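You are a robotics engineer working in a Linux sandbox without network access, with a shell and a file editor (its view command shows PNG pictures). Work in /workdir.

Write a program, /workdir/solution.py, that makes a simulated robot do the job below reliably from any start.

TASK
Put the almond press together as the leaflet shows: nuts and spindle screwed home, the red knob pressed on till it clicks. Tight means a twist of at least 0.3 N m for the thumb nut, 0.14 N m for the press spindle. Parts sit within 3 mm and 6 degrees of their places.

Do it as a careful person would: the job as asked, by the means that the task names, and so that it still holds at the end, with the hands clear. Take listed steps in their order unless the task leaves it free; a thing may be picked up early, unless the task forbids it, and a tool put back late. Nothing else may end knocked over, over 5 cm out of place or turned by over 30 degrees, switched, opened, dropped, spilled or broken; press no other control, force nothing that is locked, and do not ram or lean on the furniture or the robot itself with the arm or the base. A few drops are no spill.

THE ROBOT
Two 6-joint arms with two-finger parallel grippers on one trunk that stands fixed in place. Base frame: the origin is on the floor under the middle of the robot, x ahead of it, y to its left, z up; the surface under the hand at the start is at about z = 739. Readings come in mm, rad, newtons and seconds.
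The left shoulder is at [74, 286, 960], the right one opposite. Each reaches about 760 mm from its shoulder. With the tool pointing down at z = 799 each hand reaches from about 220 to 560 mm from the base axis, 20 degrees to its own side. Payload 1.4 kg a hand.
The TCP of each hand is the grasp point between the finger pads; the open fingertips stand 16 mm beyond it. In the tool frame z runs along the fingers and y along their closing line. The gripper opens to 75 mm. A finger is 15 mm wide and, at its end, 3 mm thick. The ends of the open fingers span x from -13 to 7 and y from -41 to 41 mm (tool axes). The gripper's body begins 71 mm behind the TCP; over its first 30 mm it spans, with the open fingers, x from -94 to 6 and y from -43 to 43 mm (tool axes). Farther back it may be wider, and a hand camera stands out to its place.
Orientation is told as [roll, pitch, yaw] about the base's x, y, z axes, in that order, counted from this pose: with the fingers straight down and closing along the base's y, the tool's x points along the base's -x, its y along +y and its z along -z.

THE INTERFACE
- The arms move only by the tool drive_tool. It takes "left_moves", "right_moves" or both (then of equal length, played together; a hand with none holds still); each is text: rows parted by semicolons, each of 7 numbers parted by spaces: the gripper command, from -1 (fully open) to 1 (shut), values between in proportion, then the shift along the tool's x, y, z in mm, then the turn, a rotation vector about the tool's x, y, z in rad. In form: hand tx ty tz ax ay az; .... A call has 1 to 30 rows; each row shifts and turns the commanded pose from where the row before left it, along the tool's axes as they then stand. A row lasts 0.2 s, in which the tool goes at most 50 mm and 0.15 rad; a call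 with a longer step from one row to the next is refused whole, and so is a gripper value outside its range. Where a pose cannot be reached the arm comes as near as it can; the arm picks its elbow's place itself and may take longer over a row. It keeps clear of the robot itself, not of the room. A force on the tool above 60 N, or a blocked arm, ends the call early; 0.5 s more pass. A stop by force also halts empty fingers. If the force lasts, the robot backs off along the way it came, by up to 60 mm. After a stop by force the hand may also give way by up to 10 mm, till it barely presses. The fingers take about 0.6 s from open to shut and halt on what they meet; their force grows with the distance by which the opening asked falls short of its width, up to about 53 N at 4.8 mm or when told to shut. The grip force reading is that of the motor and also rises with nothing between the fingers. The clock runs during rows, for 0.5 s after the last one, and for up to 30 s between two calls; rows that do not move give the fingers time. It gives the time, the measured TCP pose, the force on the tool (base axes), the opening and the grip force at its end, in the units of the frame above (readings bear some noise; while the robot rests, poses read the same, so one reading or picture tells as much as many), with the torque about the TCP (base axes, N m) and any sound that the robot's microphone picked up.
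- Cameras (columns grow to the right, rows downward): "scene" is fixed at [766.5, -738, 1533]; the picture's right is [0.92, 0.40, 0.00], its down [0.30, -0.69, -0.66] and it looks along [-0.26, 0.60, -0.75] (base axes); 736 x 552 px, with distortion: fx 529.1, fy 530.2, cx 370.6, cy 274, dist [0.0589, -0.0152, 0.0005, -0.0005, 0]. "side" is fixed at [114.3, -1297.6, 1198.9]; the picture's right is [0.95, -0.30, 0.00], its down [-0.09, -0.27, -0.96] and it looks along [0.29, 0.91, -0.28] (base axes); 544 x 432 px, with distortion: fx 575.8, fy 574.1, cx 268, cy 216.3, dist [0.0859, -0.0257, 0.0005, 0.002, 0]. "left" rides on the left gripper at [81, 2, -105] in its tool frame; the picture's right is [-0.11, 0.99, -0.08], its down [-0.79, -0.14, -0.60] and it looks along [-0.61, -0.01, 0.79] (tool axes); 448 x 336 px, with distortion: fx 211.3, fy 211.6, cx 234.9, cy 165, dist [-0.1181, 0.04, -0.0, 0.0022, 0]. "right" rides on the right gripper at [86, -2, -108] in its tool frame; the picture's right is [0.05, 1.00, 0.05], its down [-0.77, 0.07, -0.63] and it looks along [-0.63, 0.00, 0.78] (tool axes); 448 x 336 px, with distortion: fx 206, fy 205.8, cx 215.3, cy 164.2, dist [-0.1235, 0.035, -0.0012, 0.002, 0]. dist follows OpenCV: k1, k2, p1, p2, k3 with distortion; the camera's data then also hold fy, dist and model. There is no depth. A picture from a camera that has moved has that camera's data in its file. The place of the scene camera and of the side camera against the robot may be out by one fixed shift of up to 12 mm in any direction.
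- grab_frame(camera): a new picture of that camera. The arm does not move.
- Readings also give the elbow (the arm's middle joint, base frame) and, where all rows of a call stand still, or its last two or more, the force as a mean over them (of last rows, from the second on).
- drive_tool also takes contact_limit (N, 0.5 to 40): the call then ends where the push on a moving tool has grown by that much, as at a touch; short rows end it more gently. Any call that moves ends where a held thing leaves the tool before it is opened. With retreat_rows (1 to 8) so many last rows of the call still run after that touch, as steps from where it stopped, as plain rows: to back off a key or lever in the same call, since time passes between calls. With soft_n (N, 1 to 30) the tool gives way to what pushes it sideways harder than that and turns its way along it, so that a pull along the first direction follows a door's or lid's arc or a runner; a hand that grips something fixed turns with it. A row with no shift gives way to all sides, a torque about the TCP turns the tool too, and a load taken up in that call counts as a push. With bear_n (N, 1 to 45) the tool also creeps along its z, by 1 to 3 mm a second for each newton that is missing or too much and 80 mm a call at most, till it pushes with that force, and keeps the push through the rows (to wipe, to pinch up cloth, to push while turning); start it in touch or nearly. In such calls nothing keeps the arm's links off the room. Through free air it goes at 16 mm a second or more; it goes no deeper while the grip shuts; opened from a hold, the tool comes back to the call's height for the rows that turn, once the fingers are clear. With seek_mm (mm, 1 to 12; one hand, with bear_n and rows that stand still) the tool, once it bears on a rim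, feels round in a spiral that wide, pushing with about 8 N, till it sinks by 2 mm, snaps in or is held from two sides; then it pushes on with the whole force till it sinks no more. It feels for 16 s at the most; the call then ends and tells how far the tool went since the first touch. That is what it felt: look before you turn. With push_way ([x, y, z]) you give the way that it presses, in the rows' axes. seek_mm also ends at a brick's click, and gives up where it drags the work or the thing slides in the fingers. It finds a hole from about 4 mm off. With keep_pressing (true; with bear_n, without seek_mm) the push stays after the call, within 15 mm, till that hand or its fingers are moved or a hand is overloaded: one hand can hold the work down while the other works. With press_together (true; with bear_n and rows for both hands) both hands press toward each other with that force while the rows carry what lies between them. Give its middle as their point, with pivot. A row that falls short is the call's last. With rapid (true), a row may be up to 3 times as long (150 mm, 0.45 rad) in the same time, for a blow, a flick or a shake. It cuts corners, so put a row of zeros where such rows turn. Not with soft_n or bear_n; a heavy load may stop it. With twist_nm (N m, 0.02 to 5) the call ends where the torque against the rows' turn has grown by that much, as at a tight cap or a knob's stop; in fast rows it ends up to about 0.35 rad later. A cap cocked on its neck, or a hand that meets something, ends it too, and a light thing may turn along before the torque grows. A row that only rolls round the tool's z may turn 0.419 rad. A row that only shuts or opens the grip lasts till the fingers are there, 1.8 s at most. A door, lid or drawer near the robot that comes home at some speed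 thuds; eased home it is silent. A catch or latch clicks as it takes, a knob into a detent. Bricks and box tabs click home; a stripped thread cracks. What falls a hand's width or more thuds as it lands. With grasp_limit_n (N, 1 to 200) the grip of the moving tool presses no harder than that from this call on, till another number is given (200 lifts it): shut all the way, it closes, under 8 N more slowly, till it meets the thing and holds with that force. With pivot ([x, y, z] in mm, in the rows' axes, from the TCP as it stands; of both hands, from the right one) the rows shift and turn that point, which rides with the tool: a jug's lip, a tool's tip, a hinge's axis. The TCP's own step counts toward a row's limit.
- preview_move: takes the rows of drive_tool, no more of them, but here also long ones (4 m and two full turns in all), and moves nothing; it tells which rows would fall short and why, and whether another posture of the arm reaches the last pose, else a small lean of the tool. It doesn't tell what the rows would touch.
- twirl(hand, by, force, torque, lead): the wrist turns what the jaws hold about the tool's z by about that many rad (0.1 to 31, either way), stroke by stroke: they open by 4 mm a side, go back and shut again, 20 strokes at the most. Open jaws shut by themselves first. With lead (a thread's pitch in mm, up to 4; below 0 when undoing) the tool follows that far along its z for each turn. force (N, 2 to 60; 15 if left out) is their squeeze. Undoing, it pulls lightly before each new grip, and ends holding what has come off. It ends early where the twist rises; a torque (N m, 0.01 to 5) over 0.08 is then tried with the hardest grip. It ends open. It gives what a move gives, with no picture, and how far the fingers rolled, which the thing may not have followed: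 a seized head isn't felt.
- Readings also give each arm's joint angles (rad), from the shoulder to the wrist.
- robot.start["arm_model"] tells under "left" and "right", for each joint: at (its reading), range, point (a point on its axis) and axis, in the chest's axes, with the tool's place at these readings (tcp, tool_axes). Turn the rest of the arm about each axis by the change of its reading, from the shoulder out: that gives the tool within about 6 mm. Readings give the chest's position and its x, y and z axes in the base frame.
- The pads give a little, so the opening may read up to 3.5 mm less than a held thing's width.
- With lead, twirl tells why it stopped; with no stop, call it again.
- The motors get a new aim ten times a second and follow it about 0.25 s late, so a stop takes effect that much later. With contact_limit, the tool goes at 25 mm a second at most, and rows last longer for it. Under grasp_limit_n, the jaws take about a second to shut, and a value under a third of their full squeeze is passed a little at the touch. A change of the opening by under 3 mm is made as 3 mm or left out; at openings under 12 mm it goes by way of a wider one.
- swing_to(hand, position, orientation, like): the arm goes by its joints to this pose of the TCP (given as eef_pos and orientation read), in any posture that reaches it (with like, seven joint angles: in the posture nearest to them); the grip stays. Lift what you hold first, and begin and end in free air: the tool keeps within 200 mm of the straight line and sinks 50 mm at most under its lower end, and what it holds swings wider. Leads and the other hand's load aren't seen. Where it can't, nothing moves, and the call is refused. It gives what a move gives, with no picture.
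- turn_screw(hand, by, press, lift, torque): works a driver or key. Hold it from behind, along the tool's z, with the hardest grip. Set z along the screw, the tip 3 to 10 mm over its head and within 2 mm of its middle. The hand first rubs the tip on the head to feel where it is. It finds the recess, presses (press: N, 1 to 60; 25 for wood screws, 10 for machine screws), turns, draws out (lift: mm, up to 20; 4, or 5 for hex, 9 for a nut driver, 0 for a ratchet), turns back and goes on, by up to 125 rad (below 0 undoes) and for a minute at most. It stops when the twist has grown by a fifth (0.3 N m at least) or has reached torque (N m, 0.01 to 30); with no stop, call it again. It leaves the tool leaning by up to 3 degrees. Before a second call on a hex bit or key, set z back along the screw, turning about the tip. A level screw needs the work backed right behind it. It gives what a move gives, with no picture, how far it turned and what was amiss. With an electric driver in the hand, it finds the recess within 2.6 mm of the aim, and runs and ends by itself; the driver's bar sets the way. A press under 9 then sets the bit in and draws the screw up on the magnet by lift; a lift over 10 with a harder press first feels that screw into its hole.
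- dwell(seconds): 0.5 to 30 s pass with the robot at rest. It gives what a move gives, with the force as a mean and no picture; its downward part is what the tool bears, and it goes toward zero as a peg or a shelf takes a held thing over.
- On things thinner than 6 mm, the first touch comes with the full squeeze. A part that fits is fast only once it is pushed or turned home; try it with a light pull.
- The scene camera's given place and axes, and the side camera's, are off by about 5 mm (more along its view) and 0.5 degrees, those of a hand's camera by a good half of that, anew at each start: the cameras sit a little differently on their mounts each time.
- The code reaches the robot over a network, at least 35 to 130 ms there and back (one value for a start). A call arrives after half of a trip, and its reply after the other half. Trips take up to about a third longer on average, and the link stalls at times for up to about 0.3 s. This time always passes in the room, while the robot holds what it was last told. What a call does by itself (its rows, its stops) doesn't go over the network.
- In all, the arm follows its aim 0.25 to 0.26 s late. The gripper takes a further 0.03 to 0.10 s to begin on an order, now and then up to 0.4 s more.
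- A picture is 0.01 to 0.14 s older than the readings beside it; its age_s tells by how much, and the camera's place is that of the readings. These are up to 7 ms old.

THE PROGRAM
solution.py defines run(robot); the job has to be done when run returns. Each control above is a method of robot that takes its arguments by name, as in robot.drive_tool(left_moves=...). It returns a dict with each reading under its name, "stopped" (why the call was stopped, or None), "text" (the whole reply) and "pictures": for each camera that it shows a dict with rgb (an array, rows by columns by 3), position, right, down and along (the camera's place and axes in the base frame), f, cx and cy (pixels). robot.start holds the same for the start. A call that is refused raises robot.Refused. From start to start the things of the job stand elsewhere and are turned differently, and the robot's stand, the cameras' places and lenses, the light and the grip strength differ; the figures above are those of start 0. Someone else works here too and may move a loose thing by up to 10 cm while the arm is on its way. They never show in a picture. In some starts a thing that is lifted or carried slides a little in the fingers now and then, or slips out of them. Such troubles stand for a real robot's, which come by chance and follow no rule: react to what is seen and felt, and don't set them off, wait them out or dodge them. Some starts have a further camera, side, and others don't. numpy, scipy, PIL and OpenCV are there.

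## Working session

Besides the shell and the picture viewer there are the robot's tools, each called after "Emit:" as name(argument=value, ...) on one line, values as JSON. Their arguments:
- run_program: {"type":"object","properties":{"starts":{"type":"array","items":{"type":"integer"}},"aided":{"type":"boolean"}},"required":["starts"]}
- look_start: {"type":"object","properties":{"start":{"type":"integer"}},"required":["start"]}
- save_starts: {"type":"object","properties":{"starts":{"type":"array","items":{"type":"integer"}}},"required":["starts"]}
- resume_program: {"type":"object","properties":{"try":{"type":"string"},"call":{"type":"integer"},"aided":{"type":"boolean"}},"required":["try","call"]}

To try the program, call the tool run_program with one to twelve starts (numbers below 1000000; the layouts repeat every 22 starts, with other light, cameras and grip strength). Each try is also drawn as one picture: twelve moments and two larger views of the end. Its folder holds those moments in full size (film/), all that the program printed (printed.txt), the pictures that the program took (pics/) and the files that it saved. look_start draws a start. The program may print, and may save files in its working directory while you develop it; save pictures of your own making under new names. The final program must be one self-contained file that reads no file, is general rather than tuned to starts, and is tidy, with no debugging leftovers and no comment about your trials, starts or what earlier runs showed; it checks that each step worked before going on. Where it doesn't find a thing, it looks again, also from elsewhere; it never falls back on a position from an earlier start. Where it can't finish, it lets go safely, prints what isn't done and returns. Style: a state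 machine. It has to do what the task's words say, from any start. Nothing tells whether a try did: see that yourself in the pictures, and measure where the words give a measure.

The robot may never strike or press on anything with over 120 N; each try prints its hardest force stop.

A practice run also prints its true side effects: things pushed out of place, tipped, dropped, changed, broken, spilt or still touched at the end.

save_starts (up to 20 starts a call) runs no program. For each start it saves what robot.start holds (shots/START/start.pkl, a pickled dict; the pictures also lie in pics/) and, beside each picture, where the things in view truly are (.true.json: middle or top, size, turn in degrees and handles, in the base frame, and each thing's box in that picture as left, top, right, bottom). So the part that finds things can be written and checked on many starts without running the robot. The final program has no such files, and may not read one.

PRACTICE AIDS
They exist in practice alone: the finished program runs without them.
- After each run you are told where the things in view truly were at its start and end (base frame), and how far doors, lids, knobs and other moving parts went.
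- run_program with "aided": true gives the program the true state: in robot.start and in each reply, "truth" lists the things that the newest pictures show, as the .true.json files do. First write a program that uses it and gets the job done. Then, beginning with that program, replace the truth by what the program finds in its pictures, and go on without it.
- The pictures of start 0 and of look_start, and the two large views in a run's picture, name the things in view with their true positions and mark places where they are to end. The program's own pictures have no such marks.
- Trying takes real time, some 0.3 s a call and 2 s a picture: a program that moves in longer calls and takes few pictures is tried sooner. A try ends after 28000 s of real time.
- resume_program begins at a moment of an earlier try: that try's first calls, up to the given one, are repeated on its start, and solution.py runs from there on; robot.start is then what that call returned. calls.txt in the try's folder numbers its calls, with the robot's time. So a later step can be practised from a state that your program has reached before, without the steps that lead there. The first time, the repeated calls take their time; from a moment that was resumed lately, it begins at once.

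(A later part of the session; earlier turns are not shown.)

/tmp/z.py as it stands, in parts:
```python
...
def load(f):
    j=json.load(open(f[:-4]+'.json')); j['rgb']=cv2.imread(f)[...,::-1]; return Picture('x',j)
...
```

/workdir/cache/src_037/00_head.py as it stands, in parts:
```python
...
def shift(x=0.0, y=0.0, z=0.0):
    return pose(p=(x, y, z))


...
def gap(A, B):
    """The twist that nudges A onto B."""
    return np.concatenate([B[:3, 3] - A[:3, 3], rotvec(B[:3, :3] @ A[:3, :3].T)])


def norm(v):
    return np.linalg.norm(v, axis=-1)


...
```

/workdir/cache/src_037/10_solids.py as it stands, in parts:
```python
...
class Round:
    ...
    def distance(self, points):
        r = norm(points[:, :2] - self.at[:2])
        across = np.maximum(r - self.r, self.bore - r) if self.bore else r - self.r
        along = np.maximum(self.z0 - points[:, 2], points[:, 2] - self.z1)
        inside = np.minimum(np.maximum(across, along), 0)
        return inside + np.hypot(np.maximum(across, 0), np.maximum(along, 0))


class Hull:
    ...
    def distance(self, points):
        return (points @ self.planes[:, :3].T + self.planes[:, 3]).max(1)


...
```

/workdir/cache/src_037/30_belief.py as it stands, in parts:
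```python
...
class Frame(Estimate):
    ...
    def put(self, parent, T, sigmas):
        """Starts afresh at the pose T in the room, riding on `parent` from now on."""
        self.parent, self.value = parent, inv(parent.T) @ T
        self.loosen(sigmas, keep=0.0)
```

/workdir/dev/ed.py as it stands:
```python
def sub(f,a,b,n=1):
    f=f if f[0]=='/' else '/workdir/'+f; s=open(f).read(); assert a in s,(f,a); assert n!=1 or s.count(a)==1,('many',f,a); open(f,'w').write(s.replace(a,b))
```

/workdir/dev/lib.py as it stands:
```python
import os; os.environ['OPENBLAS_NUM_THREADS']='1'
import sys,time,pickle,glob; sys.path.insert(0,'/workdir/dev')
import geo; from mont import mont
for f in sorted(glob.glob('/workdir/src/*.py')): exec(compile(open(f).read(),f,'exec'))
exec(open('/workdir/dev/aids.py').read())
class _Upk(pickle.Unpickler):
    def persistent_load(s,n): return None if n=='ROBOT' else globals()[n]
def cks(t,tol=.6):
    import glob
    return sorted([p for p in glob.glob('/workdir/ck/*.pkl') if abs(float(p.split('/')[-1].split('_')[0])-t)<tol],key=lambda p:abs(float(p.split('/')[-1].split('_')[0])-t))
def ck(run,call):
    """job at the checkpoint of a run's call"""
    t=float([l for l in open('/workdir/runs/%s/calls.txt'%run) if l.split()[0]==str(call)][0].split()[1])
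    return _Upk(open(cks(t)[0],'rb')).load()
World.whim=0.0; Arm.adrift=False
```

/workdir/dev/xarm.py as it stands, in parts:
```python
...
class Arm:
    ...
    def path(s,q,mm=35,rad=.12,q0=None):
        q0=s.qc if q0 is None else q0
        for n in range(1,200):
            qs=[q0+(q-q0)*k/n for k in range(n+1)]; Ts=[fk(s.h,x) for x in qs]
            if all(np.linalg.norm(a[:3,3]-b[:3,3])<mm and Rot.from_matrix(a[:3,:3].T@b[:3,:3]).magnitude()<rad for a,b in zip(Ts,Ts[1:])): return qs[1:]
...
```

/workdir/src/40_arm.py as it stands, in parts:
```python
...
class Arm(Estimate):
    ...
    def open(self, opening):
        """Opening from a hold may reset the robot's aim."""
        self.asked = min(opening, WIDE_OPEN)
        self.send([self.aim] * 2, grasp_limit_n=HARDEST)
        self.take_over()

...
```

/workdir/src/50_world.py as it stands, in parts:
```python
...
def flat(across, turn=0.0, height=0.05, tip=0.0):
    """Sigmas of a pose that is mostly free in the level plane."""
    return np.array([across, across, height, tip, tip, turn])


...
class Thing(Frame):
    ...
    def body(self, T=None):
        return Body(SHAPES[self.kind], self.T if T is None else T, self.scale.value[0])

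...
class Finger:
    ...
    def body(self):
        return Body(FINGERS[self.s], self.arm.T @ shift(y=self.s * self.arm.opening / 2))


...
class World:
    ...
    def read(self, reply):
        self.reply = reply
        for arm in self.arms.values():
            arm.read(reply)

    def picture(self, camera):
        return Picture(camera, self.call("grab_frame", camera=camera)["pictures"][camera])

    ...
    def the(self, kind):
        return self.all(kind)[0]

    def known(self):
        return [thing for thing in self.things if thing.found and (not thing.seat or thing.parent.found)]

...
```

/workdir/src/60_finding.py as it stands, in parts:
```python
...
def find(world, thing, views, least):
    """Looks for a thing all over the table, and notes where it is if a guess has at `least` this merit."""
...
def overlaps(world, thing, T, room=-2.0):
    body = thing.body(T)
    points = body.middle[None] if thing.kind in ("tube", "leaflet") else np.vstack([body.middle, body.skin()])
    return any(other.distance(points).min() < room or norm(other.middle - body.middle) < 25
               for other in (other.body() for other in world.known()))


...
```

```bash
cd /workdir; cat src/50_world.py; cat dev/stop.py; cat dev/t_find.py
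```

```text
# ---------------------------------------------------------------- the room as the cameras show it

def flat(across, turn=0.0, height=0.05, tip=0.0):
    """Sigmas of a pose that is mostly free in the level plane."""
    return np.array([across, across, height, tip, tip, turn])


HEAD = Hull(FINGER, [(x, y, z) for x, z in ((-72, 1560), (-48, 1595), (34, 1484), (58, 1518)) for y in (-66, 66)])
STAND = Body([box(FINGER, (-140, 172), (-445, 445), (815, 863), False), Round(FINGER, 35, 860, 1600, at=(-40, 0)), HEAD,
              *(Round(FINGER, 45, 860, 990, at=at[:2]) for at in SHOULDER.values())], np.eye(4))


class Thing(Frame):
    """A thing of the kit. It rides on the table, on the press's base or on a hand."""

    def __init__(self, world, kind):
        super().__init__(world.belief, world.table, np.eye(4), np.zeros(6))
        self.kind = kind
        self.scale = Estimate(world.belief, np.ones(1), [0.04]) if kind == "leaflet" else world.scale
        self.found, self.seat = False, None
        self.hunches = []  # the spots that looked most like it when it was last sought

    @property
    def at(self):
        return self.T[:3, 3]

    def body(self, T=None):
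        return Body(SHAPES[self.kind], self.T if T is None else T, self.scale.value[0])

    def play(self, point, sigmas):
        """Modes of error for shifts, and for turns about a point of the parent's frame."""
        return pose_twists(np.eye(3), point - self.value[:3, 3]) * sigmas

    def point(self, x=0.0, y=0.0, z=0.0):
        """The thing's pose, shifted by nominal lengths along its own axes."""
        return self.T @ pose(p=self.scale.value * [x, y, z])


class Finger:
    """Lets a finger be measured like a thing, which tells how its hand's camera sits."""

    def __init__(self, arm, s):
        self.arm, self.s, self.twists, self.scale = arm, s, arm.twists, None

    def body(self):
        return Body(FINGERS[self.s], self.arm.T @ shift(y=self.s * self.arm.opening / 2))


class Sighting:
    """One thing in one picture."""

    def __init__(self, thing, picture, camera, screens):
        self.thing, self.picture = thing, picture
        body = thing.body()
        others = [b for b in screens if b.solids is not body.solids or norm(b.T[:3, 3] - body.T[:3, 3]) > 1e-6]
        self.outline = Outline(picture, camera, body, others)

    def link(self, camera_twists):
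        """How the thing's twist against the camera, and its size, follow from the filter's errors."""
        twists = self.thing.twists() - camera_twists
        return np.vstack([twists, self.thing.scale.link([[1.0]]) if self.thing.scale else 0 * twists[:1]])

    def motion(self, camera):
        """Pixel motion (n, 2, 7) for that twist and size."""
        body, outline = self.thing.body(), self.outline
        outline.place(camera, body)
        return np.dstack([outline.motion(np.zeros(3)), outline.growth(body.T[:3, 3])])

    def evidence(self, camera, reach):
        """Normal equations for them. Each edge as a whole may seem a little off, and so may the thing."""
        outline, motion = self.outline, self.motion(camera)
        offset, clear = outline.match(reach)
        weight = 4 * clear * np.where(outline.border, 1, 0.3) / (1 + (offset / (0.4 * reach)) ** 2)
        curves = outline.curve[:, None] == np.unique(outline.curve)
        doubts = np.hstack([curves * math.hypot(0.35, 0.3 / outline.pixel), 0.15 * outline.normals])
        rows = np.column_stack([np.einsum("ni,nid->nd", outline.normals, motion), offset, doubts])
        H = rows.T @ (rows * weight[:, None])
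        H = H[:8, :8] - H[:8, 8:] @ np.linalg.solve(H[8:, 8:] + np.eye(len(H) - 8), H[8:, :8])
        return H[:7, :7], H[:7, 7]

    def quality(self, camera, within=1.2):
        """The share of the outline that lies on an edge of the picture."""
        self.outline.place(camera, self.thing.body())
        offset, clear = self.outline.match(within + 0.8)
        return float(np.mean(((abs(offset) < within) & (clear > 0.25))[self.outline.border]))


class World:
    """The robot, its cameras and the things, kept up to date from readings and pictures."""

    def __init__(self, robot):
        self.robot, start = robot, robot.start
        self.rng = np.random.default_rng(1)
        self.whim = 0.0  # how much chance weighs in the choice of grips, lest a failed one be tried over and over
        self.belief = Belief()
        self.scale = Estimate(self.belief, np.ones(1), [0.025])
        self.table = Frame(self.belief, None, shift(z=739), flat(0, height=8))
        self.arms = {side: Arm(self, side, start) for side in SHOULDER}
        self.fixed = [name for name in ("scene", "side") if name in start["pictures"]]
        self.cameras = {side: arm.camera for side, arm in self.arms.items()}
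        for name in self.fixed:
            told = Picture(name, start["pictures"][name]).told
            self.cameras[name] = Frame(self.belief, None, told, [7, 7, 7, 0.007, 0.007, 0.007])
        self.things = [Thing(self, kind) for kind in [*SHAPES, "tube", "nut"]]
        self.reply, self.heard, self.mover = start, "", None
        self.top, self.walls = None, []

    def call(self, control, **arguments):
        try:
            reply = getattr(self.robot, control)(**arguments)
        except self.robot.Refused as refusal:
            raise Trouble(f"{control} was refused: {refusal}") from refusal
        if control != "grab_frame":
            self.heard += reply["text"]
            self.read(reply)
        return reply

    def read(self, reply):
        self.reply = reply
        for arm in self.arms.values():
            arm.read(reply)

    def picture(self, camera):
        return Picture(camera, self.call("grab_frame", camera=camera)["pictures"][camera])

    def all(self, kind):
        return [thing for thing in self.things if thing.kind == kind]

    def the(self, kind):
        return self.all(kind)[0]

    def known(self):
        return [thing for thing in self.things if thing.found and (not thing.seat or thing.parent.found)]

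    def other(self, arm):
        return next(other for other in self.arms.values() if other is not arm)

    @property
    def size(self):
        return self.scale.value[0]

    @property
    def level(self):
        return self.table.T[2, 3]

    def robot_bodies(self):
        return [STAND, *(body for arm in self.arms.values() for body in arm.bodies())]

    def sightings(self, picture, things):
        camera = self.cameras[picture.camera].T
        screens = [thing.body() for thing in self.known()] + self.robot_bodies()
        sightings = [Sighting(thing, picture, camera, screens) for thing in things]
        return [sighting for sighting in sightings if sighting.outline.border.sum() >= 6]

    def fit(self, picture, things, least=0.4, roam=np.inf):
        """Lays the things' outlines on the picture and learns from those that fit at `least` so well.

        Returns the quality of the fit for each thing that ought to show.
        """
        belief, camera = self.belief, self.cameras[picture.camera]
        sightings = self.sightings(picture, things)
        if not sightings:
            return {}
        saved, twists = belief.save(), camera.twists()
        links = [s.link(twists) for s in sightings]
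        modes = belief.modes(np.vstack(links))
        motions = [s.motion(camera.T) @ (link @ modes) for s, link in zip(sightings, links)]
        drawn = best_draw([s.outline for s in sightings], motions, self.rng, roam)
        belief.correct(modes @ drawn)
        qualities = {}
        for reaches, within in (((4, 3), 1.8), ((2, 1.5, 1.5), 1.2)):
            sightings, twists = self.sightings(picture, [s.thing for s in sightings]), camera.twists()
            links = [s.link(twists) @ modes for s in sightings]
            for reach in reaches:
                H, g, eye = np.eye(len(drawn)), -drawn, camera.T
                for sighting, link in zip(sightings, links):
                    matrix, vector = sighting.evidence(eye, reach)
                    H, g = H + link.T @ matrix @ link, g + link.T @ vector
                step = np.linalg.solve(H, g)
                drawn = drawn + step
                belief.correct(modes @ step)
            qualities.update({s.thing: s.quality(camera.T, within) for s in sightings})
            sightings = [s for s in sightings if qualities[s.thing] >= least]
            if not sightings:
                belief.restore(saved)
                return qualities
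        belief.spread -= modes @ (np.eye(len(H)) - np.linalg.inv(H)) @ modes.T
        return qualities

    def anchor(self, picture, but=(), roam=np.inf):
        """Settles where the picture was taken from, by the things that are nearest in it."""
        camera = self.cameras[picture.camera].T
        things = [thing for thing in self.known() if thing not in but and thing.kind != "leaflet"
                  and picture.within(picture.project(apply(inv(camera), thing.at)), -100)]
        things.sort(key=lambda thing: (thing.kind != "base") * norm(thing.at - camera[:3, 3]))
        return self.fit(picture, things[:16 if picture.camera in self.fixed else 9], 0.45, roam)

    def track(self, picture, thing, doubts):
        """Measures a thing that may have shifted, trying ever wider doubts. None if it is hidden."""
        start = self.belief.save()
        best, outcome = None, start
        for sigmas in doubts:
            self.belief.restore(start)
            thing.loosen(sigmas)
            quality = self.fit(picture, [thing]).get(thing)
            if quality is not None and (best is None or quality > best + 0.1):
                best, outcome = quality, self.belief.save() if quality >= 0.4 else start
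            if best is None or best > 0.85:
                break
        self.belief.restore(outcome)
        return best
SEEN=set()
def stop_at(job):
    n=len(job.seats); w=job.world
    if job.state.__name__=='glance_round' and n==13 and n not in SEEN:
        SEEN.add(n)
        for k in ('pan','nut','spindle','basket','tube','holder'):
            t=w.the(k); T=t.T
            for a in w.arms.values(): make_way(a)
            t.found=False; t.hunches=[t.at+[25,-20,0]]; t.put(w.table,shift(z=w.level),flat(1)); t0=D.last['t']
            try: scour(w,t)
            except Trouble as e: log('scour trouble',e)
            log('SCOUR',k,t.found,gap(T,t.T)*[1,1,1,57,57,57],'%.0f s'%(D.last['t']-t0))
            if not t.found: t.put(w.table,T,flat(3,0.02)); t.found=True
        search(w,w.the('pan')); log('SEARCHED pan',w.the('pan').found)
    return False
exec(open('/workdir/dev/lib.py').read())
RUNS=['008_start66']+[f'007_start{i}' for i in range(45,50)]+[f'008_start{i}' for i in range(72,79)]+[f'009_start{i}' for i in range(79,86)]
RUNS=dict(enumerate(RUNS)); RUNS.update({int(p.split('start')[1][:-8]):p.split('/')[-2] for p in sorted(glob.glob('/workdir/runs/*/log.pkl')) if p.split('/')[-2]>='024'})
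class Fake:
    Refused=ValueError
    def grab_frame(s,camera): return s.next
def load(run):
    L=pickle.load(open(f'/workdir/runs/{run}/log.pkl','rb')); R=Fake(); R.start=L[0][2]; w=World(R); V=[]; TH=list(geo.truth(int(run.split('start')[1])%22))
    for n,k,r in L[1:]:
        if any(t['name']=='press spindle' for t in r.get('truth',[])): TH=[t for t in TH if t['name']!='press spindle']
        TH+=[t for t in r.get('truth',[]) if t['name'] not in [x['name'] for x in TH]]
        if n=='grab_frame':
            if 'pictures' not in r: break
            R.next=r; V.append(View(w,k['camera']))
        else: w.read(r)
    return w,V,TH
_find=find; GS=[]; _imp=Guess.improve
def imp(s,*a): _imp(s,*a); s.edge=s.merit-.3*s.patch; GS.append(s); return s
Guess.improve=imp
OUT=[]
def yawerr(t,T):
    if t.kind!='spindle': return 0
    return abs((lambda a:(a+PI)%(2*PI)-PI)(bearing(T[:3,2])-np.radians([x for x in TH if x['name']=='press spindle'][0]['yaw'])))
def find(w,t,views,least):
    GS.clear(); r=_find(w,t,views,least); G=sorted(set(GS if t.kind=='leaflet' else GS[-5:]),key=lambda g:-g.merit)
    OUT.append((t.kind,least,len(views),r,[(norm(terr(t,TH,g.T)[:2]),getattr(g,'edge',0),g.patch,yawerr(t,g.T)) for g in G])); return r
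if __name__=='__main__':
  for i in map(int,sys.argv[1:]):
    OUT=[]; t0=time.time(); w,V,TH=load(RUNS[i]); make_out(w,V)
    b=[t for t in TH if t['name']=='press base'][0]
    E=np.array([terr(t,TH) for t in w.known() if t.kind!='leaflet'] or [[0,0,0]])
    print(i,f'{time.time()-t0:.0f}s ds {w.size-sum(b["size"])/584:.3f} z {w.level-b["foot_top_z"][0]:.1f} err',np.nanmedian(E,0)[:2].round(),np.nanstd(E,0)[:2].round(1),'leaf',terr(w.the('leaflet'),TH)[:2].round(),'%.2f %.2f'%(w.the('leaflet').scale.value[0],max([g[1] for o in OUT if o[0]=='leaflet' for g in o[4]]+[0])),'missing',[t.kind for t in w.things if not t.found],'wrong',[t.kind for t in w.known() if norm(terr(t,TH))>30+40*(t.kind=='leaflet')],'top %.0f %.0f %.0f'%(np.degrees(w.top.yaw),w.top.near,w.top.left),flush=True)
    w.robot=None
    for v in V: v.picture.slope_cache={}
    pickle.dump((w,V if i>30 else [],TH),open(f'/workdir/cache/d{i}.pkl','wb')); pickle.dump(OUT,open(f'/workdir/cache/o{i}.pkl','wb'))
```

```bash
cd /workdir; cat src/00_head.py src/15_shapes.py; cat dev/x_job.py dev/build.py
```

```text
"""Puts the almond press together as its leaflet shows."""

import collections
import contextlib
import copy
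import functools
import itertools
import math

import cv2
import numpy as np
from scipy import ndimage
from scipy.spatial import ConvexHull
from scipy.spatial.transform import Rotation

PI = math.pi
UP = np.array([0.0, 0.0, 1.0])


# ---------------------------------------------------------------- poses

def turn(axis, angle):
    """Rotations about x, y or z (0, 1, 2) by one angle or by an array of them."""
    i, j = (axis + 1) % 3, (axis + 2) % 3
    R = np.zeros(np.shape(angle) + (3, 3))
    R[..., axis, axis] = 1
    R[..., i, i] = R[..., j, j] = np.cos(angle)
    R[..., j, i] = np.sin(angle)
    R[..., i, j] = -R[..., j, i]
    return R


rx, ry, rz = (functools.partial(turn, axis) for axis in range(3))


def rot(vector):
    return cv2.Rodrigues(np.array(vector, float))[0]


def rotvec(R):
    return Rotation.from_matrix(R).as_rotvec()


def swing(a, b):
    """The least rotation that turns the unit vector a into b."""
    axis = np.cross(a, b)
    return rot(unit(axis) * math.atan2(norm(axis), a @ b))


def pose(R=np.eye(3), p=(0, 0, 0)):
    T = np.zeros(np.broadcast_shapes(R.shape[:-2], np.shape(p)[:-1]) + (4, 4))
    T[..., :3, :3], T[..., :3, 3], T[..., 3, 3] = R, p, 1
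    return T


def shift(x=0.0, y=0.0, z=0.0):
    return pose(p=(x, y, z))


def inv(T):
    return pose(T[:3, :3].T, -T[:3, :3].T @ T[:3, 3])


def apply(T, points):
    origin = T[:3, 3] if T.ndim == 2 else T[..., None, :3, 3]
    return np.asarray(points, float) @ T[..., :3, :3].swapaxes(-1, -2) + origin


def nudge(T, twist):
    """T shifted by twist[:3] and turned about its own origin by twist[3:], in outer axes."""
    return pose(rot(twist[3:]) @ T[:3, :3], T[:3, 3] + twist[:3])


def gap(A, B):
    """The twist that nudges A onto B."""
    return np.concatenate([B[:3, 3] - A[:3, 3], rotvec(B[:3, :3] @ A[:3, :3].T)])


def norm(v):
    return np.linalg.norm(v, axis=-1)


def unit(v):
    return v / (norm(v)[..., None] + 1e-12)


def bearing(v):
    return math.atan2(v[1], v[0])


def heading(angle):
    return np.array([math.cos(angle), math.sin(angle), 0.0])


def lean(T):
    """Angle between a pose's z axis and the vertical."""
    return math.acos(np.clip(T[2, 2], -1, 1))
# ---------------------------------------------------------------- the kit, at its nominal size

# In the base's axes x runs from rod to rod and the cup's shelf lies toward -y.
AXIS_Y, ROD_X, RING_Y = 33.6, 75.0, -60.4
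SHELF_Z, BLOCK_Z, ROD_Z = 19.5, 70.5, 199.0

SHAPES = {
    "base": [box(WOOD, (-95, 95), (-95, 95), (0, SHELF_Z)), box(WOOD, (-95, 95), (-26.3, 95), (SHELF_Z, BLOCK_Z)),
             Round(BRASS, 30.5, SHELF_Z + 0.5, SHELF_Z + 2.5, 25.5, (0, RING_Y), "high"),
             *[Round(STEEL, 3.8, BLOCK_Z, ROD_Z, at=(s * ROD_X, AXIS_Y)) for s in (-1, 1)],
             *[Round(BRASS, 3.8, BLOCK_Z, 78, at=(s * x, y))
               for s in (-1, 1) for x, y in ((13.3, -18.9), (38.2, 72.2))]],
    "cup": [Round(CREAM, 23.3, 0, 33.5, 21, rims="low"), Round(CREAM, 25.5, 33.5, 35.8, 21.5, rims="high"),
            Round(CREAM, 22, 0, 3, rims="")],
    "strainer": [Round(GREEN, 27.3, 14, 24.3, 24), Round(STEEL, 24, 14, 15, rims=""), Round(STEEL, 15, 0, 14, rims="")],
    "pan": [Round(GREEN, 48.5, 0, 22, 45.5), Round(GREEN, 46, 0, 3, rims=""),
            box(GREEN, (-8, 8), (-87.6, -46), (0.3, 11))],
    "sieve": [Round(STEEL, 38.2, 0, 3.2), Round(STEEL, 4.5, 3.2, 19.8)],
    "basket": [Round(MESH, 36.5, 0, 55, 35, rims="low"), Round(MESH, 38, 55, 57, 35, rims="high")],
    "ram": [Round(WOOD, 34.1, 0, 9.5), Round(WOOD, 11.4, 9.5, 64)],
    "cap": [Round(BLACK, 15.6, 0, 12.5)],
    "tube": [Round(STEEL, 9.5, 0, 100), hole(4.5, 100)],
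    "yoke": [box(GREEN, (-93.9, 93.9), (-15.3, 15.3), (0, 12.5)), Round(BRASS, 12.6, 12.5, 19.5), hole(6, 19.5),
             hole(4.7, 12.5, (-ROD_X, 0)), hole(4.7, 12.5, (ROD_X, 0))],
    "nut": [Round(BRASS, 14, 6, 15.5), Round(BRASS, 8.5, 0, 6, rims="low"), hole(3.5, 15.5)],
    "spindle": [Round(STEEL, 5, 0, 28, rims="low"), Round(STEEL, 6, 28, 55.5, rims=""), Round(STEEL, 13.1, 55.5, 69.5),
                Round(STEEL, 4.5, 69.5, 79.5, rims="high")],
    "knob": [Round(RED, 27.3, 0, 14.5)],
    "holder": [box(WOOD, (-91, 91), (-24.1, 24.1), (0, 27.8)), hole(6, 27.8, (62.7, 0))],
    "leaflet": [Hull(CREAM, [(x, y, z) for x in (-210, 210) for y, z in ((0, 0), (163, 266), (168, 263), (5, 0))],
                     [(0, 4), (0, 1), (4, 5), (1, 5)]),
                box(CREAM, (-190, 190), (8, 190), (0, 2), False)],
}
# The flanks of the lying spindle mirror the table, so from afar only a grey core of it shows.
SPINDLE_CORE = [Round(SHINE, 5.5, -1, 55, rims="low"), Round(SHINE, 12, 55, 70), Round(SHINE, 4.5, 70, 80, rims="high")]


def finger(s):
    tip = [(8.9, 0, 14.7), (8.9, s * 1.0, 14.7), (-6.5, 0, 14.7), (-6.5, s * 1.0, 14.7)]
    knee = [(8.9, 0, -14.6), (8.9, s * 6.4, -14.6), (-26.2, 0, -14.6), (-26.2, s * 4, -14.6)]
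    root = [(8.9, s * 23.5, -56), (-44.7, 0, -42), *itertools.product((8.9, -60), (0, s * 24), (-70,))]
    return [Hull(FINGER, tip + knee, [(0, 2), (1, 5), (2, 6)]), Hull(FINGER, knee + root, [(1, 4), (2, 5)]),
            box(FINGER, (-96, -50), (0, s * 22), (-68, -54), False)]


FINGERS = {s: finger(s) for s in (-1, 1)}
PALM = [box(FINGER, (-94, 7), (-48, 48), (-100, -61), False), Round(FINGER, 30, -200, -100, at=(-44, 0)),
        box(FINGER, (-15, 65), (-8, 8), (-124, -108), False)]
HAND_CAMERA = [box(FINGER, (-13, 13), (-13, 13), (-26, -2), False)]
import sys,os,time,pickle,traceback,re; sys.path.insert(0,'/workdir/dev')
exec(open('/workdir/dev/aids.py').read())
np.set_printoptions(precision=1,suppress=True,linewidth=200)
USUAL=re.compile(r'^(t:|left_|right_|chest |left joints allow|right joints allow)')
class D: n=0; last=None; lastn=0; truth={}; pending=[]; w=None; f=None; depth=0; job=None; ov=True
def log(*a): print('%4d %5.0f'%(D.n,D.last['t']),' '*D.depth+' '.join(str(x) for x in a),file=D.f,flush=True)
SURVEY=[]
class Dev:
    def __init__(s,r): s.r=r; s.start=r.start; s.Refused=r.Refused
    def __getattr__(s,name):
        f=getattr(s.r,name)
        def g(**kw):
            if name!='grab_frame': flush()
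            try: r=f(**kw)
            except s.Refused as e: log('REFUSED',name,e); raise
            D.n+=1
            if D.n<=30 and s.start['t']==0:
                SURVEY.append((name,kw,r))
                if D.n==30: pickle.dump([('start',{},s.start)]+SURVEY,open('log.pkl','wb')); SURVEY.clear()
            if name!='grab_frame':
                D.last,D.lastn=r,D.n
                odd=[l for l in r['text'].splitlines() if l.strip() and not USUAL.match(l) and not ('out of reach' in l and 'grasp_limit_n' in kw)]
                if odd: log('[%s]'%name,' | '.join(odd)[:400])
            if r.get('truth'):
                new={}
                for t in r['truth']: new.setdefault(t['name'],[]).append(dict(t,n=D.n))
                for k,v in new.items(): D.truth[k]=v+[o for o in sorted(D.truth.get(k,[]),key=lambda o:-min(math.dist(o['centre'],x['centre']) for x in v))][:max(0,len(D.truth.get(k,[]))-len(v))]
            return r
        return g
def flush():
    for n,p in D.pending:
        if D.ov and D.w.known(): cv2.imwrite('ov%04d_%s.jpg'%(n,p.camera),overlay(D.w,p)[...,::-1])
    D.pending=[]
def key(r): return '%.1f_%s'%(r['t'],'_'.join('%.0f'%x for x in [*r['left_eef_pos'],*r['right_eef_pos']]))
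def true_of(t):
    c=[x for v in D.truth.values() for x in v if KIND.get(x['name'])==t.kind]
    return min(c,key=lambda x:math.dist(x['centre'],centre(t))) if c else None
def err(t):
    x=true_of(t); return centre(t)-x['centre'] if x else np.full(3,np.nan)
def tell(t,ref=None):
    x=true_of(t); ref=ref or D.w.the('base')
    s='%s at %s lean %.1f'%(t.kind,t.at.round(),np.degrees(lean(t.T)))
    if x: s+=' | relerr %s tilt %s yaw %s/%.0f%s'%(err(t)-(err(ref) if ref is not t else 0),x['tilt'],x['yaw'],np.degrees(bearing(t.T[:3,0])),'' if x['n']>=D.lastn else ' STALE')
    return s
class Pk(pickle.Pickler):
    def persistent_id(s,o):
        if isinstance(o,Dev): return 'ROBOT'
        if isinstance(o,type) and globals().get(o.__name__) is o and o.__module__==Job.__module__: return o.__name__
class Upk(pickle.Unpickler):
    def persistent_load(s,n): return D.robot if n=='ROBOT' else globals()[n]
def wrapf(owner,name,after=None,before=None):
    f=owner[name] if isinstance(owner,dict) else getattr(owner,name)
    def g(*a,**k):
        if before: log('>',name,before(*a,**k))
        D.depth+=1
        try: r=f(*a,**k)
        finally: D.depth-=1
        if after:
            try: log('<',name,after(r,*a,**k))
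            except Exception as e: log('< hook failed',name,repr(e))
        return r
    g.__name__=name
    if isinstance(owner,dict): owner[name]=g
    else: setattr(owner,name,g)
_picture=World.picture
def picture(s,c):
    p=_picture(s,c); D.pending.append((D.n,p)); return p
World.picture=picture
def force(a): return 'F %s M %s'%(np.array(D.last[a.side+'_ft_force']),D.last[a.side+'_wrist_torque'])
G=globals()
exec(open('/workdir/dev/hooks.py').read())
def run(robot):
    D.f=open('dev.log','w'); D.robot=R=Dev(robot); D.last=robot.start
    if robot.start['t']>0:
        import glob
        vec=lambda k:np.array([float(x) for x in k.split('_')]); me=vec(key(robot.start))
        path=min(glob.glob('/workdir/ck/*.pkl'),key=lambda p:norm((vec(p.split('/')[-1][:-4])-me)*[3,1,1,1,1,1,1]))
        job,D.n,D.truth=Upk(open(path,'rb')).load(); D.lastn=D.n; job.world.read(robot.start); log('RESUME',path,key(robot.start)); refresh(job)
    else: job=Job(R)
    D.w,D.job=job.world,job
    try:
        while job.state:
            flush(); w=job.world; w.reply={k:v for k,v in w.reply.items() if k!='pictures'}
            path='/workdir/ck/%s.pkl'%key(D.last)
            if D.n and not os.path.exists(path): Pk(open(path,'wb')).dump((job,D.lastn,D.truth))
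            log('== %s %s (ck %d) cpu %.0f'%(job.state.__name__,job.thing.kind if job.thing else '',D.lastn,time.process_time()))
            if stop_at(job): break
            job.step()
    except Exception: log(traceback.format_exc()); print(traceback.format_exc()[-300:])
    for c in ('left','right','scene'): job.world.picture(c)
    flush(); log('END')
    for t in job.world.known():
        if t.seat: log(tell(t),'seat off',t.at-t.seat.pose()[:3,3],true_of(t) and true_of(t)['foot_top_z'])
import glob,sys
def source(upto='99'):
    return '\n\n'.join(open(f).read().rstrip('\n')+'\n' for f in sorted(glob.glob('/workdir/src/*.py')) if f.split('/')[-1][:2]<=upto)
if __name__=='__main__':
    s=source()
    for f in sys.argv[1:]: s+='\n\n'+open(f).read()
    open('/workdir/solution.py','w').write(s); compile(s,'solution.py','exec'); print(len(s.splitlines()),'lines')
```

```bash
cd /workdir; mv dev/stop.py dev/stop_scour.py.off; cat dev/lib.py | head -60; cat src/10_solids.py | sed -n 60,137p; ls cache | head -100
```

```text
import os; os.environ['OPENBLAS_NUM_THREADS']='1'
import sys,time,pickle,glob; sys.path.insert(0,'/workdir/dev')
import geo; from mont import mont
for f in sorted(glob.glob('/workdir/src/*.py')): exec(compile(open(f).read(),f,'exec'))
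exec(open('/workdir/dev/aids.py').read())
class _Upk(pickle.Unpickler):
    def persistent_load(s,n): return None if n=='ROBOT' else globals()[n]
def cks(t,tol=.6):
    import glob
    return sorted([p for p in glob.glob('/workdir/ck/*.pkl') if abs(float(p.split('/')[-1].split('_')[0])-t)<tol],key=lambda p:abs(float(p.split('/')[-1].split('_')[0])-t))
def ck(run,call):
    """job at the checkpoint of a run's call"""
    t=float([l for l in open('/workdir/runs/%s/calls.txt'%run) if l.split()[0]==str(call)][0].split()[1])
    return _Upk(open(cks(t)[0],'rb')).load()
World.whim=0.0; Arm.adrift=False
class Hull:
    """A convex solid. `lines` (pairs of corners) are the edges that show in pictures."""

    def __init__(self, stuff, corners, lines=()):
        self.stuff, self.corners, self.lines = stuff, np.array(corners, float), lines
        self.planes = np.unique(ConvexHull(self.corners).equations.round(6), axis=0)
        self.middle = self.corners.mean(0)
        self.extent = norm(self.corners - self.middle).max()

    def edges(self, eye, step):
        for a, b in self.lines:
            yield line_samples(self.corners[a], self.corners[b], step)

    def cast(self, eye, rays, shrink):
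        rate = rays @ self.planes[:, :3].T + 1e-12
        t = -(self.planes[:, :3] @ eye + self.planes[:, 3] + shrink) / rate
        inward = np.where(rate < 0, t, -np.inf)
        enter, leave = inward.max(1), np.where(rate > 0, t, np.inf).min(1)
        return np.where((enter < leave) & (enter > 0), enter, np.inf), inward.argmax(1)

    def distance(self, points):
        return (points @ self.planes[:, :3].T + self.planes[:, 3]).max(1)


def box(stuff, xs, ys, zs, shown=True):
    lines = [(i, i | bit) for i in range(8) for bit in (1, 2, 4) if not i & bit]
    return Hull(stuff, list(itertools.product(xs, ys, zs)), lines if shown else ())


def hole(r, z, at=(0, 0)):
    return Round(BLACK, r, z - 0.2, z + 0.05, at=at, rims="high")


class Body:
    """Solids at a pose and a scale."""

    def __init__(self, solids, T, scale=1.0):
        self.solids, self.T, self.scale = solids, T, scale
        self.middle = apply(T, solids[0].middle * scale)
        self.extent = scale * max(math.dist(s.middle, solids[0].middle) + s.extent for s in solids)

    def local(self, points):
        return (points - self.T[:3, 3]) @ self.T[:3, :3] / self.scale

    def edges(self, eye, step):
        """Points and tangents along the edges as seen from eye, and the number of each one's curve."""
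        curves = [c for s in self.solids for c in s.edges(self.local(eye), step)]
        points, tangents = (np.vstack(part) for part in zip(*curves))
        number = np.repeat(np.arange(len(curves)), [len(c[0]) for c in curves])
        return apply(self.T, points * self.scale), tangents @ self.T[:3, :3].T, number

    def skin(self, step=14.0):
        """Points spread along its edges."""
        return self.edges(apply(self.T, [300.0, 200.0, 100.0]), step)[0]

    def distance(self, points):
        local = self.local(points)
        return self.scale * np.min([s.distance(local) for s in self.solids], axis=0)


def cast(bodies, eye, rays, shrink=0.0):
    """Range, stuff and face number of what each unit ray meets first."""
    best = np.full(len(rays), 1e6)
    stuff, face = np.full(len(rays), TABLE), np.zeros(len(rays), int)
    for body in bodies:
        to = body.middle - eye
        if not len(rays) or to @ to - max((rays @ to).max(), 0) ** 2 > (body.extent - shrink) ** 2:
            continue
        o, d = body.local(eye), rays @ body.T[:3, :3]
        for solid in body.solids:
            to = solid.middle - o
            near = np.flatnonzero(to @ to - (d @ to) ** 2 < (solid.extent - shrink) ** 2)
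            if len(near):
                t, entered = solid.cast(o, d[near], shrink)
                first = t * body.scale < best[near]
                hit = near[first]
                best[hit], stuff[hit], face[hit] = t[first] * body.scale, solid.stuff, entered[first]
    return best, stuff, face
d0.pkl
d1.pkl
d10.pkl
d104.pkl
d107.pkl
d11.pkl
d110.pkl
d112.pkl
d114.pkl
d115.pkl
d116.pkl
d117.pkl
d118.pkl
d119.pkl
d12.pkl
d122.pkl
d124.pkl
d125.pkl
d126.pkl
d127.pkl
d13.pkl
d14.pkl
d15.pkl
d16.pkl
d160.pkl
d166.pkl
d17.pkl
d18.pkl
d19.pkl
d2.pkl
d3.pkl
d330.pkl
d331.pkl
d332.pkl
d333.pkl
d334.pkl
d335.pkl
d336.pkl
d337.pkl
d338.pkl
d339.pkl
d340.pkl
d4.pkl
d5.pkl
d6.pkl
d7.pkl
d8.pkl
d9.pkl
d91.pkl
d94.pkl
d95.pkl
d96.pkl
l0.pkl
l1.pkl
l10.pkl
l104.pkl
l107.pkl
l11.pkl
l110.pkl
l112.pkl
l114.pkl
l115.pkl
l117.pkl
l118.pkl
l12.pkl
l126.pkl
l13.pkl
l14.pkl
l15.pkl
l16.pkl
l17.pkl
l18.pkl
l19.pkl
l2.pkl
l3.pkl
l4.pkl
l5.pkl
l6.pkl
l7.pkl
l8.pkl
l9.pkl
l91.pkl
l94.pkl
l95.pkl
l96.pkl
o0.pkl
o1.pkl
o10.pkl
o104.pkl
o107.pkl
o11.pkl
o110.pkl
o112.pkl
o114.pkl
o115.pkl
o116.pkl
o117.pkl
o118.pkl
o119.pkl
o12.pkl
```

```bash
cd /workdir; cat > dev/t_holder.py <<'E'
exec(open('/workdir/dev/lib.py').read())
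for i in map(int,sys.argv[1:]):
    w,V,TH=pickle.load(open(f'/workdir/cache/d{i}.pkl','rb'))
    h=w.the('holder'); T=h.T; h.found=False
    ov=overlaps(w,h,T),overlaps(w,h,T,-8)
    h.put(w.table,shift(z=w.level),flat(1))
    find(w,h,[v for v in V if v.picture.camera!='side'],0.3)
    print(i,'true pose overlaps',ov,'refound',h.found,gap(T,h.T).round(2))
E
python3 dev/t_holder.py 160 166 330 331 332 333
```

```text
160 true pose overlaps (True, True) refound False [-592.06  432.37   -0.     -0.     -0.     -1.59]
166 true pose overlaps (True, True) refound False [-596.47  123.73    0.01   -0.     -0.     -1.74]
330 true pose overlaps (True, True) refound False [-593.55  369.11   -0.     -0.     -0.     -1.65]
331 true pose overlaps (True, True) refound False [-567.28  523.87    0.      0.     -0.     -1.46]
332 true pose overlaps (True, True) refound True [-1.86 31.48  0.   -0.   -0.   -0.02]
333 true pose overlaps (True, True) refound True [ -93.39 -480.77    0.01    0.      0.     -1.37]
```

```bash
cd /workdir; python3 - <<'E'
import sys; sys.path.insert(0,'dev')
from ed import sub
sub('src/60_finding.py','''    return any(other.distance(points).min() < room or norm(other.middle - body.middle) < 25
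               for other in (other.body() for other in world.known()))
''','''    others = [other.body() for other in world.known() if (thing.kind, other.kind) != ("holder", "tube")]
    return any(other.distance(points).min() < room or norm(other.middle - body.middle) < 25 for other in others)
''')
E
python3 dev/t_holder.py 160 166 330 331 332 333
```

```text
160 true pose overlaps (False, False) refound True [ 1.87 -1.3  -0.   -0.   -0.   -0.  ]
166 true pose overlaps (False, False) refound True [-0.63 -0.63  0.01 -0.   -0.   -0.  ]
330 true pose overlaps (False, False) refound True [ 1.06  2.25 -0.    0.   -0.    0.01]
331 true pose overlaps (False, False) refound True [-0.37 -1.85  0.    0.   -0.    0.02]
332 true pose overlaps (False, False) refound True [-0.09 -2.11  0.   -0.   -0.    0.  ]
333 true pose overlaps (False, False) refound True [ 1.55 -0.59  0.01 -0.    0.   -0.  ]
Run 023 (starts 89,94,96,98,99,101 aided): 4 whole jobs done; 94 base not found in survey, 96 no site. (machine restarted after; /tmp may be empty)
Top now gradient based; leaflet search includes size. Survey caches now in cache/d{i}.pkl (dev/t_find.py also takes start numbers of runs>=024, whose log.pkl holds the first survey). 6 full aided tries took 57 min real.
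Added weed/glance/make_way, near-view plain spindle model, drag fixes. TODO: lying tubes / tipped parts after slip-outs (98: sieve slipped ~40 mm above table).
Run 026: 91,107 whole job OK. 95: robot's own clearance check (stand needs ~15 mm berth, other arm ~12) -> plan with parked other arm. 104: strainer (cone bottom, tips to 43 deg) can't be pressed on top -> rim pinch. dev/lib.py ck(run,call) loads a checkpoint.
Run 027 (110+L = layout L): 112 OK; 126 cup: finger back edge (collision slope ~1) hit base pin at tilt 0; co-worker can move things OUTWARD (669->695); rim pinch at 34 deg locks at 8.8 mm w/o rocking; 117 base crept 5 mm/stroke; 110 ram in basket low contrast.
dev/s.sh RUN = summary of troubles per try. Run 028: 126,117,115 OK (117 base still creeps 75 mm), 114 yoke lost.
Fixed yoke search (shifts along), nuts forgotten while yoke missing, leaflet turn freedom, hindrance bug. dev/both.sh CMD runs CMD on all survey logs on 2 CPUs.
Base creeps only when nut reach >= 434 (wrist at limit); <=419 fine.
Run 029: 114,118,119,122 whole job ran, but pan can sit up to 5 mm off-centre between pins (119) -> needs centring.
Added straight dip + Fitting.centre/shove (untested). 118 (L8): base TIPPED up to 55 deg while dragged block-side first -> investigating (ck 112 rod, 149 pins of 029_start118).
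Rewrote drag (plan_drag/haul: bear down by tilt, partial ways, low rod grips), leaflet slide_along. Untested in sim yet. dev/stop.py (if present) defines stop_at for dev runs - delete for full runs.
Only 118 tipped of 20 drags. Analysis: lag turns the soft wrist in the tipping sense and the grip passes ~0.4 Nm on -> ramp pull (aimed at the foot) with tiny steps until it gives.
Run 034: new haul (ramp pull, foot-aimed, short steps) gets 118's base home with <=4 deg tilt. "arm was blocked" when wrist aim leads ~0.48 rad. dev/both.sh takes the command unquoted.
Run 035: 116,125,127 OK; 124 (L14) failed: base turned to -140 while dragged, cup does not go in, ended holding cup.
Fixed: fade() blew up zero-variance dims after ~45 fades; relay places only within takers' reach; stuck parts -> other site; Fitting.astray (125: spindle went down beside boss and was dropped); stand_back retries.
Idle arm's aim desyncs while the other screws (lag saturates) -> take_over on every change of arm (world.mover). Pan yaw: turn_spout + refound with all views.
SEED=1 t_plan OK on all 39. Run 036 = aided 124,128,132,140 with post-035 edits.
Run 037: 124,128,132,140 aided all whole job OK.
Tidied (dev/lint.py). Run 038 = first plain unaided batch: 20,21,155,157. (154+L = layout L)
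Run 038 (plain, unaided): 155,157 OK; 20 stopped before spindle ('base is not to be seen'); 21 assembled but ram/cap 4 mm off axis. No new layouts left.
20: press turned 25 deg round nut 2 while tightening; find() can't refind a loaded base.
```

```bash
cd /workdir; python3 dev/build.py; python3 dev/lint.py; cp solution.py cache/solution_048.py; grep -n "open(\|pickle\|print(" solution.py
```

```text
2743 lines
unused local edges eye
2743 lines; over 120: 0 over 125: 0 over 130: 0 max 120
921:    def open(self, opening):
1968:    arm.open(arm.opening + 2 * HOLDS[kind].room - 2)
1979:        arm.open(arm.opening + 16)
2322:        arm.open(width + 18)
2483:        self.arm.open(self.gape)
2737:            print(f"Not fitted: {', '.join(seat.kind for seat in self.seats)}. Last trouble: {self.trouble}.")
```

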